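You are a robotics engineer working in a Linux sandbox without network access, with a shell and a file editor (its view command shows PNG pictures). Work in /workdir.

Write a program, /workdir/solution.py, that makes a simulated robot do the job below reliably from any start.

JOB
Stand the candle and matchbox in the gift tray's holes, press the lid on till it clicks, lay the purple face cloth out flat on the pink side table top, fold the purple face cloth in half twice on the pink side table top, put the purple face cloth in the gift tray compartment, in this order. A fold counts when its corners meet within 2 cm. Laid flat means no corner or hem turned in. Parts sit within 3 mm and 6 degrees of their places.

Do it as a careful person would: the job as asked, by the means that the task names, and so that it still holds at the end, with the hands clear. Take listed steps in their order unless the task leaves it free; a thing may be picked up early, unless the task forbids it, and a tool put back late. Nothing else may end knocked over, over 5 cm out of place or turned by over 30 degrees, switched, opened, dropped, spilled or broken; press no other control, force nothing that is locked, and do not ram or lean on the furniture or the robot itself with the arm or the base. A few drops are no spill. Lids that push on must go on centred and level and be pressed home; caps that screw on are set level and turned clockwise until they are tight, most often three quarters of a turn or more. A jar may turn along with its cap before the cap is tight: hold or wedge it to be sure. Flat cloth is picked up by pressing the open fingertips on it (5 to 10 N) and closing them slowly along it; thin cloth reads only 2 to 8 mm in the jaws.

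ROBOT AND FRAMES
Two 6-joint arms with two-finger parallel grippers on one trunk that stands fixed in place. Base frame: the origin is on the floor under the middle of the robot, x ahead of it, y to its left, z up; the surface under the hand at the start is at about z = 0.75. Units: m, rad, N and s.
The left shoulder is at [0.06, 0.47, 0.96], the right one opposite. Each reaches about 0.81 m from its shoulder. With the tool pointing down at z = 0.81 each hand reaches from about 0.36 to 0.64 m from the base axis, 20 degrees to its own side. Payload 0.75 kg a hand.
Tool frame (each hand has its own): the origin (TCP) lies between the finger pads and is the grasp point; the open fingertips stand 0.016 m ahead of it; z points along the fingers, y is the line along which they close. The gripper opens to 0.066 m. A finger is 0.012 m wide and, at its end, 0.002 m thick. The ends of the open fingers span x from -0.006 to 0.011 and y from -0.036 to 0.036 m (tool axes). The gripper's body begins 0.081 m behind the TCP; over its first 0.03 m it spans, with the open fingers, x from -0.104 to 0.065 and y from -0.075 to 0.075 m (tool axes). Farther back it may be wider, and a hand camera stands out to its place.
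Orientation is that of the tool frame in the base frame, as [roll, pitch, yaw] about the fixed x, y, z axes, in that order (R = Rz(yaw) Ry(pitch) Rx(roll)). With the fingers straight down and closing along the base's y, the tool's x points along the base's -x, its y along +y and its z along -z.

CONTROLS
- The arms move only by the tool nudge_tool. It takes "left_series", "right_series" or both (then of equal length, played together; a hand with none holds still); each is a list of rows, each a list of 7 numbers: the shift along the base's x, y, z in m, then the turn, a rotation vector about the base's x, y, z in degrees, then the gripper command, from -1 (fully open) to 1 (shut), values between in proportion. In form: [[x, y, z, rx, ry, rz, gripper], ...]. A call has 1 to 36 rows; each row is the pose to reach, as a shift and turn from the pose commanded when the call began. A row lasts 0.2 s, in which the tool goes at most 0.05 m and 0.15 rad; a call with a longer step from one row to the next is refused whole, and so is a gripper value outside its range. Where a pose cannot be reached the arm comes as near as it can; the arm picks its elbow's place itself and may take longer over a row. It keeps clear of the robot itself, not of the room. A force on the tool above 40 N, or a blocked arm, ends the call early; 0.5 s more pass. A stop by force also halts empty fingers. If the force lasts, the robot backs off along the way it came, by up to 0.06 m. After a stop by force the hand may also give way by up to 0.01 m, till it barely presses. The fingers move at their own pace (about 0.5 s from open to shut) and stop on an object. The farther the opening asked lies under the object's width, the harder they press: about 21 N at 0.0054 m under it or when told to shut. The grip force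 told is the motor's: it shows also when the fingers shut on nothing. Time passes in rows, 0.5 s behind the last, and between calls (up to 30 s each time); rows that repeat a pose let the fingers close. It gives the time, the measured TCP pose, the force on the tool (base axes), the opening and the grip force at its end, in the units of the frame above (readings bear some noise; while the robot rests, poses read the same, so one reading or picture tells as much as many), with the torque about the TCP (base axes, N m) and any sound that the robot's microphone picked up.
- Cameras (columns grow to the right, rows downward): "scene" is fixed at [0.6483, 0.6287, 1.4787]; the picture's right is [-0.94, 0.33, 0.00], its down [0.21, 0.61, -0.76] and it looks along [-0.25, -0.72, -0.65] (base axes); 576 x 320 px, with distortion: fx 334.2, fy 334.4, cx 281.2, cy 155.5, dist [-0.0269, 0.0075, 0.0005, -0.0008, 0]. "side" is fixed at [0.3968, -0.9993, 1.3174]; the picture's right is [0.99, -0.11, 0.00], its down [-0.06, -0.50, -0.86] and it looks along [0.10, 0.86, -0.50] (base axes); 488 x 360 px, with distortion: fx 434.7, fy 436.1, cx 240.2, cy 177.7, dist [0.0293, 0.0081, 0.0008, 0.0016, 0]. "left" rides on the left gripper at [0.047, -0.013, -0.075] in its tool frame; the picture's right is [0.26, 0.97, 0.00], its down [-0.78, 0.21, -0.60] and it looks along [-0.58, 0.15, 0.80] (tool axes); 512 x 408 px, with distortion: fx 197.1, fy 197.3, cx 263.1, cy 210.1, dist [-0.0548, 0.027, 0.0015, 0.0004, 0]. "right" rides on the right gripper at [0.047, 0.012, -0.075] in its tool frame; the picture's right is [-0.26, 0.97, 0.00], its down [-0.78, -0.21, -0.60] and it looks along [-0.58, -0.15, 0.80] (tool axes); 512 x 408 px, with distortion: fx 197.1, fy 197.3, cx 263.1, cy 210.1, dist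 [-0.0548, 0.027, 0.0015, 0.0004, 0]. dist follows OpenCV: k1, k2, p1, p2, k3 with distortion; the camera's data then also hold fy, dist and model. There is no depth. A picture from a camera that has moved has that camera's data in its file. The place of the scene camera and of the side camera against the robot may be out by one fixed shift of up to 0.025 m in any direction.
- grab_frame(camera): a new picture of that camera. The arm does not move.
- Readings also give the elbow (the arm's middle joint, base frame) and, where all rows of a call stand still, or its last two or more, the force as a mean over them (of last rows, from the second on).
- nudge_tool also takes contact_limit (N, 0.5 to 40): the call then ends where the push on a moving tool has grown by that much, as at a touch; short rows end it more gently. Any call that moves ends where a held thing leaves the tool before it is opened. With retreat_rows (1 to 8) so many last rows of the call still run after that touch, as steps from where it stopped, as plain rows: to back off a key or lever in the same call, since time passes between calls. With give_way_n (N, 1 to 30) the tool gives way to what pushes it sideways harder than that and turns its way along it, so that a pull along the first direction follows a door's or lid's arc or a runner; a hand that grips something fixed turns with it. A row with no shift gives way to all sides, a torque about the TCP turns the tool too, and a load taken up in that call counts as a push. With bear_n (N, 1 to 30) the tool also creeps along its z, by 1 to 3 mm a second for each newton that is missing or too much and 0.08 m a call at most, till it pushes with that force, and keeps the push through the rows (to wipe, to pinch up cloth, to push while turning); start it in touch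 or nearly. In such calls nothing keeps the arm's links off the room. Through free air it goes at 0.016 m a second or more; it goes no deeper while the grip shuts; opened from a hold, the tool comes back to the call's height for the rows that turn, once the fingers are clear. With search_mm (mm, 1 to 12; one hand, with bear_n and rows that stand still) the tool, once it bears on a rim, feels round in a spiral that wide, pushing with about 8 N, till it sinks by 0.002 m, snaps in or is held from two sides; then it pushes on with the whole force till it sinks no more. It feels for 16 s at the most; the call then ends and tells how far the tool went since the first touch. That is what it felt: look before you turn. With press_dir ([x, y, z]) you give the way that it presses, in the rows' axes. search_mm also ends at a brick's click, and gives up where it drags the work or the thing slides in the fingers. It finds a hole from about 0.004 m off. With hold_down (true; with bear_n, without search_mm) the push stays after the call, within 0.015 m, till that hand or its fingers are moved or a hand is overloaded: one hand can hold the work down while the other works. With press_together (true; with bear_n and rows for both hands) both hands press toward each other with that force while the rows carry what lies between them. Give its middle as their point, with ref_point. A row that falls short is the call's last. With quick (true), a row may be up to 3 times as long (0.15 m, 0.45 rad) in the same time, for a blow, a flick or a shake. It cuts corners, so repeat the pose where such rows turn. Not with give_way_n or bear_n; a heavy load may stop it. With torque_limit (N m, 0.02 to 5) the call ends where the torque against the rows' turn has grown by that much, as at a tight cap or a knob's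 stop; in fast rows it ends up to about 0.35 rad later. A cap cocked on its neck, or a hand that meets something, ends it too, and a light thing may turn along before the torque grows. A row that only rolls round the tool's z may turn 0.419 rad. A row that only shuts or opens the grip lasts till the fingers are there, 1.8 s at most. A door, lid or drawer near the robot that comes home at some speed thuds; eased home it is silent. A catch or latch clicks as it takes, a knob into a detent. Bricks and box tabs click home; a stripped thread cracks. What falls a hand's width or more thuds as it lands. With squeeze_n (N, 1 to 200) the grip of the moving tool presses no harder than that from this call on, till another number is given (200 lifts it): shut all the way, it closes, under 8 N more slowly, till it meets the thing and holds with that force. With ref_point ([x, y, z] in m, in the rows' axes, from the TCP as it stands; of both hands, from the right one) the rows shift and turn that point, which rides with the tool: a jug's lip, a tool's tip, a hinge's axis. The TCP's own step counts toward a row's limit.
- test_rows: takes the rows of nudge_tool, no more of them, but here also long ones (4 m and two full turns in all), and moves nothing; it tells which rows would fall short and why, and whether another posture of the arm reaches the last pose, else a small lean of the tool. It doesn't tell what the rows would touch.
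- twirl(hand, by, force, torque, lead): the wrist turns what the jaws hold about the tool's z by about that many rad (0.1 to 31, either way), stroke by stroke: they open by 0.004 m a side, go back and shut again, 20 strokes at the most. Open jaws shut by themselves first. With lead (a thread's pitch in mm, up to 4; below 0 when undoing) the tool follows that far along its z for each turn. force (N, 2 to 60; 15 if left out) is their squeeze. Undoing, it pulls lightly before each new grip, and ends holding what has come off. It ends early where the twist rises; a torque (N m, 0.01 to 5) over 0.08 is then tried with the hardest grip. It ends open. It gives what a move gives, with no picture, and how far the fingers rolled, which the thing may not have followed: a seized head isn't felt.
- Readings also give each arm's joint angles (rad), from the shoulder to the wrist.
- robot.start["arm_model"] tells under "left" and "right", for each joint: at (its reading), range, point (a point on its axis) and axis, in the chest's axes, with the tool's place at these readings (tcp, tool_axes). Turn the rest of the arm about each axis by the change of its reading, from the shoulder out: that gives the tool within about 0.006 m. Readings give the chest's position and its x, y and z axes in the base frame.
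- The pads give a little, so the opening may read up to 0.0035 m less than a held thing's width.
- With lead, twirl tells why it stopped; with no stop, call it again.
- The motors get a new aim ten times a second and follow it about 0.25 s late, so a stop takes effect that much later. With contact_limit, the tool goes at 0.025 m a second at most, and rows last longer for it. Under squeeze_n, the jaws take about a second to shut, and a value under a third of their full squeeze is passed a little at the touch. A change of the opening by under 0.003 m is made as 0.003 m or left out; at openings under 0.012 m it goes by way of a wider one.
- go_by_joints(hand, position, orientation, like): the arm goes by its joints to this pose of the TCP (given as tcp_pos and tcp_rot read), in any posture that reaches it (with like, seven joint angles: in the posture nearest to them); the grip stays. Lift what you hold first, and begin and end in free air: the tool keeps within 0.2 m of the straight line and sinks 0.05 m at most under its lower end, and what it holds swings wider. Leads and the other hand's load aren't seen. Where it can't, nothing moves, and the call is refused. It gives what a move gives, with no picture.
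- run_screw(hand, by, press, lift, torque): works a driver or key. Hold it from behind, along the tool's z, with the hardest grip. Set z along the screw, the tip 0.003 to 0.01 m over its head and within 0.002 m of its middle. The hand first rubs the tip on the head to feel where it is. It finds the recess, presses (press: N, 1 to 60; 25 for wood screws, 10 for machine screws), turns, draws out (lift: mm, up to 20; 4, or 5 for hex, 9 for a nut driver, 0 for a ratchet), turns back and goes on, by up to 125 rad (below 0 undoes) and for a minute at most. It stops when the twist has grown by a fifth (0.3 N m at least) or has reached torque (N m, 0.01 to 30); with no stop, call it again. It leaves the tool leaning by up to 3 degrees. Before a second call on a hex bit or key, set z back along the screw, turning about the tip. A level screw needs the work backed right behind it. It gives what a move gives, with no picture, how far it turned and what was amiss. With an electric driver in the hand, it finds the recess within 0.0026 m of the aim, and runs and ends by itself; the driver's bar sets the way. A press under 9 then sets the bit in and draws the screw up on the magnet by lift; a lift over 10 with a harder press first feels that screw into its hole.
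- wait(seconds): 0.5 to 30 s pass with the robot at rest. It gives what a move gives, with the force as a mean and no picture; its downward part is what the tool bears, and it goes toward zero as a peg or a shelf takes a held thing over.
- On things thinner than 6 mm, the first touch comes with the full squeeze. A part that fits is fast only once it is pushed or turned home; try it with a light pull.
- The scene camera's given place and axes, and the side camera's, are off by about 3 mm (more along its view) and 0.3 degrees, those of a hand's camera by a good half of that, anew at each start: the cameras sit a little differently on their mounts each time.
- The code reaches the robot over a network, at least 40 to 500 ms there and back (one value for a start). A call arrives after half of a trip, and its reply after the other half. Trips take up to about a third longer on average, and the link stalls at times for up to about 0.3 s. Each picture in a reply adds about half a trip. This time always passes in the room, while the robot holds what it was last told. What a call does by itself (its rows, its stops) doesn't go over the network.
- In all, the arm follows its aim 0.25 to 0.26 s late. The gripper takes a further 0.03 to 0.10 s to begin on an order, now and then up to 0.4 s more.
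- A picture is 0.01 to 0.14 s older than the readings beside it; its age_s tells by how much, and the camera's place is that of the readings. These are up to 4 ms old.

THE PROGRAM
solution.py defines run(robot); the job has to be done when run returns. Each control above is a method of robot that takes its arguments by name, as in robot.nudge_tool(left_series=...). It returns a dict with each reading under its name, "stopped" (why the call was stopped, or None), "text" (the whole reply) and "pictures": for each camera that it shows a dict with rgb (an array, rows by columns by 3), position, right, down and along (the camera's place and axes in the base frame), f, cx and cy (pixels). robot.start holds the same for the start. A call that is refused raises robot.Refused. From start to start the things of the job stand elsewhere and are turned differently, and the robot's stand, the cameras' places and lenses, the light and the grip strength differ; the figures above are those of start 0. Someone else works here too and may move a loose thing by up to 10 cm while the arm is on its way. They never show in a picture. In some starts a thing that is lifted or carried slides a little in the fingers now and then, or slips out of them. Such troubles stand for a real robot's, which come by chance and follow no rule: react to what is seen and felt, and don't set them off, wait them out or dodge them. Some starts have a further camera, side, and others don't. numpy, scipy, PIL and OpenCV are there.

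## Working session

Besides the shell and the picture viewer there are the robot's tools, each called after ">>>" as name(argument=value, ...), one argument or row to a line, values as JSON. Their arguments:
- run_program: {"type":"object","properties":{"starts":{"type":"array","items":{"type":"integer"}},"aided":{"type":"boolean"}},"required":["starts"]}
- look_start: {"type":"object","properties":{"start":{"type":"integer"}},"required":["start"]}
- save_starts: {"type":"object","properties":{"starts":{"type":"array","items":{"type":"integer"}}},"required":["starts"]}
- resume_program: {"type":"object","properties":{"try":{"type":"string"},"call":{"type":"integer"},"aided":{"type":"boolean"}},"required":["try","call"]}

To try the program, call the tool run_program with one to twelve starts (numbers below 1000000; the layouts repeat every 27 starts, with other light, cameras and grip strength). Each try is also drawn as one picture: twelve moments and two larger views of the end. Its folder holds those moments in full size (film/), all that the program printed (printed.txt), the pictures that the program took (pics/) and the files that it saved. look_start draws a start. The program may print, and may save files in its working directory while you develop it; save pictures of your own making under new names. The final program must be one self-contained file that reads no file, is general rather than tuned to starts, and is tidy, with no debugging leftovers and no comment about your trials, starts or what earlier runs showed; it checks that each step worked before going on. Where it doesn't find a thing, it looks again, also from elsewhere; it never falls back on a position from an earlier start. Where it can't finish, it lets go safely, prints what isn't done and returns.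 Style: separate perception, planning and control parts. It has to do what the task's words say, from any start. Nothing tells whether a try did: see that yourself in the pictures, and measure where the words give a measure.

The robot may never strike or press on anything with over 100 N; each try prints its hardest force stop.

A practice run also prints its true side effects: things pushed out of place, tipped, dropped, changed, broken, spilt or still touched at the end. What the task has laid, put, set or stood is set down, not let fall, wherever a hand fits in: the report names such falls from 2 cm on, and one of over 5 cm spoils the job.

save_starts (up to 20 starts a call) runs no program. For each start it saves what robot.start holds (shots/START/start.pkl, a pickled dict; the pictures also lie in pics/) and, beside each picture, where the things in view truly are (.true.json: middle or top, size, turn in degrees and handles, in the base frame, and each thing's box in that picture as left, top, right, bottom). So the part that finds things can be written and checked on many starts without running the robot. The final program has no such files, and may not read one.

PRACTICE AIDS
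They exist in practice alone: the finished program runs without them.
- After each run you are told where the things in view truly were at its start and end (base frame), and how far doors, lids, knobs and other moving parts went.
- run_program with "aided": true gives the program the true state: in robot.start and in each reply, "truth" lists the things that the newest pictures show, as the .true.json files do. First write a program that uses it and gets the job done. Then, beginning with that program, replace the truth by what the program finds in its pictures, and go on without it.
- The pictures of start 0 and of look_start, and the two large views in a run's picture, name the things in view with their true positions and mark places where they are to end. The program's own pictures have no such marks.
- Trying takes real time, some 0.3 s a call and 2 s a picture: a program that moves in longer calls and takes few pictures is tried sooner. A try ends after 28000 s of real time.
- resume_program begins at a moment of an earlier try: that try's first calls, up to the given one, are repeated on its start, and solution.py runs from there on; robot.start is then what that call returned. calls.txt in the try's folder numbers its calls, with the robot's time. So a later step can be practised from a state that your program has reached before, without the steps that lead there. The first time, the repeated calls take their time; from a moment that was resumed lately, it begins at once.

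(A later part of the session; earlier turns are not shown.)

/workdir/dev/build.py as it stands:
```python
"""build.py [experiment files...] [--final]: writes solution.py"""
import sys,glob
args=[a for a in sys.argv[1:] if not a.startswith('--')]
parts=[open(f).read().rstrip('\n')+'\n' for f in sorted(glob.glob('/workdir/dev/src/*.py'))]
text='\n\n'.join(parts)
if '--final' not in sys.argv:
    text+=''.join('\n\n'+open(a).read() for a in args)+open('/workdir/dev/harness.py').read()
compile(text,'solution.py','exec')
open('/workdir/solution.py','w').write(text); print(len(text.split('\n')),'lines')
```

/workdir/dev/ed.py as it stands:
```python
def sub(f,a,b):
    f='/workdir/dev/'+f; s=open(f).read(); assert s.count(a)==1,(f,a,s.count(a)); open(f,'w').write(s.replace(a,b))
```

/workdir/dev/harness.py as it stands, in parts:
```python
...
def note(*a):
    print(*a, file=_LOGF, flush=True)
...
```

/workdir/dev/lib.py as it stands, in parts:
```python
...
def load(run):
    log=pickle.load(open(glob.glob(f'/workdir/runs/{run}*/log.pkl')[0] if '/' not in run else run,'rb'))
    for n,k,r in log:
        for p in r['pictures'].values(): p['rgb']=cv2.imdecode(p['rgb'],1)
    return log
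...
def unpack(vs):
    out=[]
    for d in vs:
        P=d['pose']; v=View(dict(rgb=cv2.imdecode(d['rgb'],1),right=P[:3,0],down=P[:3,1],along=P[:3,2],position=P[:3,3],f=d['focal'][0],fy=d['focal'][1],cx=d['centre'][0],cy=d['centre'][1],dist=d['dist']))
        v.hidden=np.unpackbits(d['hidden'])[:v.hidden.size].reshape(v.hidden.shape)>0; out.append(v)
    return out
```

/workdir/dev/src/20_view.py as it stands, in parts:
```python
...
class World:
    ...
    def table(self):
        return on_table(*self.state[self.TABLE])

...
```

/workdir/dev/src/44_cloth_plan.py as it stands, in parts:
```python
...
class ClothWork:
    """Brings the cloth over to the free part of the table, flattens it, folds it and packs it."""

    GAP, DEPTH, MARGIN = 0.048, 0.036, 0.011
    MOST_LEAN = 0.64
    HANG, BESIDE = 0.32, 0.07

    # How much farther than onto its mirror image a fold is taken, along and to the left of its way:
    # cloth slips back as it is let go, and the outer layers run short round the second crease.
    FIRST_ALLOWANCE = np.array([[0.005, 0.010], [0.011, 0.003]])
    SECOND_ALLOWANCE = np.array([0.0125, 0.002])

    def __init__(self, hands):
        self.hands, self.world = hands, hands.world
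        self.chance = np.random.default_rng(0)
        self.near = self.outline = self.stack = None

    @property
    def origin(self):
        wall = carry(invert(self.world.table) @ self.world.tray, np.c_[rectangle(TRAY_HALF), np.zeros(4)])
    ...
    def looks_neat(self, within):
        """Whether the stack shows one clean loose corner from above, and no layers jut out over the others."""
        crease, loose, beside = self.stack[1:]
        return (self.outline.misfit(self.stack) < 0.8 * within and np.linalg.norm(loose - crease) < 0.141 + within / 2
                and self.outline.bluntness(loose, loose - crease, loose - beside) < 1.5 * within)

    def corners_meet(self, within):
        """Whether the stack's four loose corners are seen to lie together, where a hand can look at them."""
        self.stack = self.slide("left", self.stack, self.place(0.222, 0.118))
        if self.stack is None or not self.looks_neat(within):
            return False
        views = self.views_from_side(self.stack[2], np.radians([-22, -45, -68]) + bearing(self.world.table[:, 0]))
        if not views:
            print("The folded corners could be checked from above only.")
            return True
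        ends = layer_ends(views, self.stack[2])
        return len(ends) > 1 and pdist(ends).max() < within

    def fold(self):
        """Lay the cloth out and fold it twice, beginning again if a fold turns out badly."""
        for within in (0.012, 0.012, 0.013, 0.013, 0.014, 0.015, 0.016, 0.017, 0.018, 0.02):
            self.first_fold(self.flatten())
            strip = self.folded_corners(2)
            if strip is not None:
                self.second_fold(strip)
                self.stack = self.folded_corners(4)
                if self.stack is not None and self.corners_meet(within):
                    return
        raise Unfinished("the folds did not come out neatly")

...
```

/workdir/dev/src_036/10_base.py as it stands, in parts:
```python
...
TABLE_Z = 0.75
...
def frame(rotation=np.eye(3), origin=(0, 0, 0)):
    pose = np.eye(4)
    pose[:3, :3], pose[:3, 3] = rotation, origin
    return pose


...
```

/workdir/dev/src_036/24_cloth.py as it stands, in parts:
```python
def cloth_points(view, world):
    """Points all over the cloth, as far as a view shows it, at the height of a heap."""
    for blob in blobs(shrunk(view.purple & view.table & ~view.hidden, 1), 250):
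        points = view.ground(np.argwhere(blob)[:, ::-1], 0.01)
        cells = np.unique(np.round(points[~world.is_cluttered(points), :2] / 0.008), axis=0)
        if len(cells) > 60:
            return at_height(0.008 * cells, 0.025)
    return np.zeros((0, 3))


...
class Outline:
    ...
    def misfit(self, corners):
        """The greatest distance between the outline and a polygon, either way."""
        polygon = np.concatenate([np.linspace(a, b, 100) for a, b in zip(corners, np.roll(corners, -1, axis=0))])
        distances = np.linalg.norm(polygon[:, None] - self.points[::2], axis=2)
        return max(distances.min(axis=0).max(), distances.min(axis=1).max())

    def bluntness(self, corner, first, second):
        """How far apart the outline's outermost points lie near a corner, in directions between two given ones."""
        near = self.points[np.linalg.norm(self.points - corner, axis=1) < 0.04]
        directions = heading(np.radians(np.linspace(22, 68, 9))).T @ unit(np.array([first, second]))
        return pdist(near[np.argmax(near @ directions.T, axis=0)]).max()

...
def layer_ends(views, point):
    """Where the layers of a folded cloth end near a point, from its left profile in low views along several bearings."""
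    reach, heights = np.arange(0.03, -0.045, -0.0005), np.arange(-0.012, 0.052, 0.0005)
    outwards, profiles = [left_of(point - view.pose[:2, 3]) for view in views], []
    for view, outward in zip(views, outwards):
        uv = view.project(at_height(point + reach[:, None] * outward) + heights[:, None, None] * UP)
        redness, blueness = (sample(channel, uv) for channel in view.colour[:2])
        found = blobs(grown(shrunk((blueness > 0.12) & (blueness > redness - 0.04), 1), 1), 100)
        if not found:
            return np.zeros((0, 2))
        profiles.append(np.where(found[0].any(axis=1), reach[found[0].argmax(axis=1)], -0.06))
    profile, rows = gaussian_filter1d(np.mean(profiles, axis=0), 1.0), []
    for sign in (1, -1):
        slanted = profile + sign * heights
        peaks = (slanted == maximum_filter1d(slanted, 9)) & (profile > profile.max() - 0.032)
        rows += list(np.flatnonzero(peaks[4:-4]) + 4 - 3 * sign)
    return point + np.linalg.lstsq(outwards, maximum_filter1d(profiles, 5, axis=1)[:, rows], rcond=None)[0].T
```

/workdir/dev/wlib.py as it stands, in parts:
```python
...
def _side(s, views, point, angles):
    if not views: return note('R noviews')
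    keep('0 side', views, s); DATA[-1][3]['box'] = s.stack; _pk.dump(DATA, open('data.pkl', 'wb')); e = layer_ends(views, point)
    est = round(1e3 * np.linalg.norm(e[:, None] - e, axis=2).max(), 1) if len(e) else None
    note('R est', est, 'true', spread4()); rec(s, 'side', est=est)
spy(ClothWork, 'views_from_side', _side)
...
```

```bash
cd /workdir; python3 - <<'E'
exec(open('/workdir/dev/ed.py').read())
p='src/44_cloth_plan.py'
sub(p,'''    FIRST_ALLOWANCE = np.array([[0.005, 0.010], [0.011, 0.003]])
    SECOND_ALLOWANCE = np.array([0.0125, 0.002])
''','''    FIRST_ALLOWANCE = np.array([[0.009, 0.009], [0.013, 0.003]])
    SECOND_ALLOWANCE = np.array([0.0115, 0.003])
    # How far the top layer's loose corner is drawn aside when the stack is packed, in the table's frame.
    PACKING_SLIP = np.array([0.005, -0.002, 0.0])
''')
sub(p,'''        return (self.outline.misfit(self.stack) < 0.8 * within and np.linalg.norm(loose - crease) < 0.141 + within / 2
                and self.outline.bluntness(loose, loose - crease, loose - beside) < 1.5 * within)
''','''        return (self.outline.misfit(self.stack) < 0.85 * within and np.linalg.norm(loose - crease) < 0.14 + within / 2
                and self.outline.bluntness(loose, loose - crease, loose - beside) < 1.1 * within)
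''')
sub(p,'''        """Whether the stack's four loose corners are seen to lie together, where a hand can look at them."""
''','''        """Whether the stack's four loose corners are seen to lie together, and so that they will when packed."""
''')
sub(p,'''        return len(ends) > 1 and pdist(ends).max() < within
''','''        if len(ends) < 2:
            return False
        packed = ends + np.outer(ends[:, 2] > ends[:, 2].max() - 0.004, self.world.table[:3, :3] @ self.PACKING_SLIP)
        return max(pdist(ends[:, :2]).max() - 0.002, pdist(packed[:, :2]).max()) < within
''')
sub(p,"(0.012, 0.012, 0.013, 0.013, 0.014, 0.015, 0.016, 0.017, 0.018, 0.02)","(0.013, 0.013, 0.013, 0.0135, 0.014, 0.015, 0.016, 0.018, 0.02, 0.022)")
p='src/24_cloth.py'
sub(p,"return np.zeros((0, 2))\n        profiles","return np.zeros((0, 3))\n        profiles")
sub(p,'''    return point + np.linalg.lstsq(outwards, maximum_filter1d(profiles, 5, axis=1)[:, rows], rcond=None)[0].T''','''    offsets = np.linalg.lstsq(outwards, maximum_filter1d(profiles, 5, axis=1)[:, rows], rcond=None)[0].T
    return np.c_[point + offsets, TABLE_Z + heights[rows]]''')
sub('wlib.py','''est = round(1e3 * np.linalg.norm(e[:, None] - e, axis=2).max(), 1) if len(e) else None
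    note('R est', est,''','''est = round(1e3 * pdist(e[:, :2]).max(), 1) if len(e) > 1 else None
    note('R est', est, est and round(1e3 * pdist((e + np.outer(e[:, 2] > e[:, 2].max() - 0.004, s.PACKING_SLIP))[:, :2]).max(), 1),''')
E
grep -v "^SETTLED" runs/036_start115/trace.txt | sed -n '/^R can/,/^R mat/p' | cut -c1-150 | sed -n 1,75p
```

```text
R can  40 [0,0,31] 0
  #41 t56.5 r n7 [  12.1 -121.7  120.4] g-1.00 -> [0.4526, -0.4156, 1.0369] F[-5.6, -1.9, -2.3] w0.0656 0.1   
  #42 grab_frame {'camera': 'right'}
TRACK matchbox tray 1.00 ('[2.8,-1.2,0,0,0,1.3]', 'est-true', '[0.6,-0.5,0.5]')
GRASP l0.00 y-36 g0.031 r0.068
  #43 t59.9 r n9 [  -7.8    3.7 -161.4] g0.06 -> [0.4471, -0.4144, 0.8846] F[1.0, -0.5, 1.7] w0.0306 0.0   
  #44 grab_frame {'camera': 'right'}
TRACK matchbox tray 1.00 ('[-0.4,0,0,0,0,-31.2]', 'est-true', '[0.4,-0.4,0.5]')
  #45 t61.7 r n4 [  2.   -1.8 -71. ] g0.06 -> [0.4454, -0.4124, 0.8134] F[1.4, 0.5, 1.6] w0.0306 0.1   
  #46 t62.6 r n1 [ 9.4 -0.7  3.6] g0.06 -> [0.4498, -0.414, 0.8112] F[-5.3, -0.2, 1.2] w0.0306 0.0   
  #47 grab_frame {'camera': 'right'}
TRACK matchbox tray 1.00 ('[0.5,0.3,0,0,0,13.2]', 'est-true', '[1,0,0.5]')
  #48 t63.8 r n1 [-1.1  2.7  8.3] g0.06 -> [0.4521, -0.4137, 0.8143] F[4.6, -0.1, -3.0] w0.0306 0.1   
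  #49 t64.8 r n2 [ -5.3   0.1 -33.9] g0.06 -> [0.4499, -0.4145, 0.7903] F[1.4, -0.7, 1.4] w0.0306 0.1   
  #50 grab_frame {'camera': 'right'}
TRACK matchbox tray 1.00 ('[0,-0.3,0,0,0,-7.1]', 'est-true', '[1,-0.2,0.4]')
  #51 t67.3 r n3 [0. 0. 0.] g1.00 -> [0.45, -0.4144, 0.7895] F[0.5, -0.2, 5.4] w0.014 32.7   
  #52 grab_frame {'camera': 'right'}
TRACK matchbox tray 1.00 ('[-2.2,-1.8,0,0,0,-39.3]', 'est-true', '[0.9,-1.1,-0.6]')
  #53 t72.8 r n22 [-93.5 139.7  64.6] g1.00 -> [0.3572, -0.2763, 0.8491] F[3.3, 2.1, -1.7] w0.0138 33.0   
  #54 t73.9 r n2 [ -6.3  -1.2 -29.3] g1.00 -> [0.3534, -0.2762, 0.8271] F[1.3, -0.4, 2.3] w0.0138 32.8   
  #55 grab_frame {'camera': 'right'}
JAWS matchbox [0.2,0.7,23.6] est-true [1.1,0.4,-0.6]
  #56 t75.7 r n1 [ 1.9 -1.4 -6.4] g1.00 -> [0.3534, -0.274, 0.8202] F[0.6, 1.7, 1.4] w0.0138 32.7   
  #57 t76.6 r n1 [5.6 1.4 3.6] g1.00 -> [0.3539, -0.2763, 0.8192] F[-2.9, -2.0, -0.2] w0.0138 33.0   
  #58 t77.5 r n1 [2.3 4.1 9.7] g1.00 -> [0.355, -0.2758, 0.8213] F[0.6, -1.0, -2.1] w0.0138 33.4   
  #59 grab_frame {'camera': 'right'}
JAWS matchbox [0.2,-0.4,3.9] est-true [0.5,0.2,0.3]
  #60 t79.1 r n1 [ -8.3  -4.2 -16.4] g1.00 -> [0.3551, -0.2759, 0.8172] F[0.7, 0.7, 2.8] w0.0138 33.1   
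  #61 t80.6 r n4 [-0.2  0.4 -9.4] g1.00 -> [0.3547, -0.2758, 0.8116] F[-2.1, -4.0, 15.8] w0.0138 32.5   
  #62 t81.7 r n2 [ 7.7  4.4 21.2] g1.00 -> [0.3548, -0.2744, 0.8166] F[-1.3, -0.7, -3.4] w0.0138 32.7   
  #63 grab_frame {'camera': 'right'}
JAWS matchbox [-0.1,-0.1,-8.1] est-true [0.1,-0.3,-0.1]
  #64 t82.8 r n1 [-0.7 -0.7  2.8] g1.00 -> [0.3549, -0.2742, 0.8198] F[0.3, -1.0, -3.1] w0.0138 32.2   
  #65 grab_frame {'camera': 'right'}
JAWS matchbox [0.1,-0.2,3.2] est-true [-0.4,-0.9,0.7]
  #66 t84.1 r n1 [ -7.3  -6.9 -15.7] g1.00 -> [0.3522, -0.2738, 0.8144] F[1.2, 0.4, 3.5] w0.0138 32.8   
  #67 t84.9 r n1 [10.1  3.6 14.1] g1.00 -> [0.3541, -0.2755, 0.8172] F[-0.6, -0.5, -3.0] w0.0138 32.3   
  #68 t86.4 r n4 [ -2.7   1.8 -17.8] g1.00 -> [0.3564, -0.2747, 0.8113] F[-5.2, -4.6, 8.8] w0.0138 32.6   
  #69 t87.4 r n2 [ 1.8  1.2 18.3] g1.00 -> [0.3573, -0.2745, 0.8201] F[1.1, 0.3, -3.8] w0.0138 32.7   
  #70 grab_frame {'camera': 'right'}
JAWS matchbox [0,0,0.1] est-true [-0.2,0.6,0.6]
  #71 t89.1 r n1 [-2.3 -4.7 -9.3] g1.00 -> [0.3559, -0.276, 0.8182] F[-1.2, -1.2, 0.3] w0.0138 32.7   
  #72 t90.0 r n1 [ 3.9  2.4 10. ] g1.00 -> [0.3559, -0.2768, 0.8198] F[-0.9, 0.3, -3.4] w0.0138 33.3   
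  #73 t90.8 r n1 [ 0.8  3.5 -0.1] g1.00 -> [0.3586, -0.2749, 0.8204] F[0.4, 0.1, -2.9] w0.0138 32.9   
  #74 grab_frame {'camera': 'right'}
JAWS matchbox [-0.1,0.1,-2.5] est-true [0,0.6,0.4]
  #75 t92.5 r n1 [-10.3  -6.5 -15.5] g1.00 -> [0.356, -0.2764, 0.8159] F[1.6, 0.3, 1.7] w0.0138 32.3   
  #76 t93.3 r n1 [6.5 2.3 4.3] g1.00 -> [0.3559, -0.2748, 0.8163] F[-4.3, -2.8, 0.8] w0.0138 33.8   
  #77 t94.2 r n1 [-0.8 -1.9  5.7] g1.00 -> [0.3575, -0.2753, 0.8181] F[4.8, 2.9, -3.0] w0.0138 33.0   
  #78 t95.0 r n1 [-5.8 -1.2 -9.6] g1.00 -> [0.3549, -0.2773, 0.8149] F[-0.1, -0.7, 1.2] w0.0138 32.3   
  #79 t95.9 r n1 [ 5.6  4.  10.5] g1.00 -> [0.3581, -0.2758, 0.818] F[2.8, 2.6, -2.5] w0.0138 33.2   
  #80 t97.3 r n4 [ -4.7  -1.4 -18.3] g1.00 -> [0.3584, -0.2744, 0.8127] F[-1.4, -2.5, 16.4] w0.0138 32.6   
  #81 t98.4 r n2 [ 7.4  4.8 20.5] g1.00 -> [0.3563, -0.2737, 0.8181] F[-0.7, 0.2, -3.9] w0.0138 33.0   
  #82 grab_frame {'camera': 'right'}
JAWS matchbox [0.5,-0.3,44.5] est-true [-0.5,1.2,0.2]
  #83 t100.1 r n1 [-1.8 -5.8 -1.6] g1.00 -> [0.3595, -0.2744, 0.8207] F[4.5, 3.4, -2.5] w0.0138 33.0   
  #84 t100.9 r n1 [ 0.2  1.5 -6.1] g1.00 -> [0.3558, -0.2745, 0.8184] F[-4.0, -1.3, -0.2] w0.0138 33.2   
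  #85 t101.8 r n1 [ 0.6 -1.2  6.3] g1.00 -> [0.3585, -0.2736, 0.8203] F[3.3, 2.2, -2.2] w0.0138 32.8   
  #86 grab_frame {'camera': 'right'}
JAWS matchbox [0,0,0.6] est-true [-0.4,0.9,0.7]
  #87 t103.5 r n1 [ -3.7  -2.2 -12.3] g1.00 -> [0.3568, -0.2753, 0.8148] F[1.1, 0.1, 1.6] w0.0138 33.0   
  #88 t104.4 r n1 [ 8.5  6.6 13.9] g1.00 -> [0.3583, -0.2737, 0.818] F[0.1, -0.3, -3.5] w0.0138 32.8   
  #89 t105.2 r n1 [-4.7 -3.6 -4.7] g1.00 -> [0.3585, -0.2737, 0.817] F[4.1, 3.3, -1.5] w0.0138 32.4   
  #90 t106.7 r n4 [ -3.9  -1.7 -17.6] g1.00 -> [0.3576, -0.2751, 0.8114] F[-3.0, -1.6, 13.5] w0.0138 32.5   
  #91 t107.7 r n2 [ 7.8  4.2 21.4] g1.00 -> [0.3584, -0.2753, 0.8162] F[0.4, -0.1, -3.6] w0.0138 32.6   
  #92 grab_frame {'camera': 'right'}
JAWS matchbox [0,-0.1,-2.1] est-true [0.8,0.4,0.4]
  #93 t109.3 r n1 [-9.9 -1.6 -0.1] g1.00 -> [0.3551, -0.2745, 0.8202] F[3.9, 2.9, -2.4] w0.0138 32.1   
  #94 grab_frame {'camera': 'right'}
JAWS matchbox [0,0,2] est-true [0.6,0,0.4]
  #95 t110.5 r n1 [ -0.3  -3.9 -11.9] g1.00 -> [0.3548, -0.2746, 0.8151] F[0.2, 1.4, 2.6] w0.0138 32.6   
  #96 t111.3 r n1 [ 8.4  4.1 13.4] g1.00 -> [0.3553, -0.276, 0.8178] F[-0.5, 0.0, -3.3] w0.0138 33.1   
  #97 t112.2 r n1 [-2.6  1.1 -9.5] g1.00 -> [0.3567, -0.2759, 0.8156] F[-3.5, -2.8, 0.7] w0.0138 32.8   
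  #98 t113.0 r n1 [-3.8 -1.1  6.2] g1.00 -> [0.3572, -0.2746, 0.8176] F[3.8, 2.6, -1.8] w0.0138 32.8   
```

```bash
cd /workdir; python3 dev/t38.py 2>&1 | tail -12 | cut -c1-200; python3 - <<'E'
exec(open('/workdir/dev/slib.py').read())
R=pickle.load(open('/workdir/dev/folds2.pkl','rb'))[:3]
for r in R: print(np.round((layer_ends(unpack(r['views']),r['box'][2])-np.r_[r['box'][2],0.75])*1e3).tolist())
E
python3 dev/build.py dev/wlib.py
```

```text
True 57
True
True 70 []
True 86
True
True 108 []
[ 0.54 -0.5 ]
True
False
171
176
[]
[[5.0, 4.0, 16.0], [0.0, -7.0, 28.0], [0.0, -2.0, 6.0], [5.0, 4.0, 15.0]]
[[-2.0, 4.0, 13.0], [3.0, -4.0, 24.0], [-3.0, 6.0, 12.0], [4.0, -5.0, 25.0]]
[[3.0, -2.0, 25.0], [-3.0, 11.0, 6.0]]
2369 lines
```

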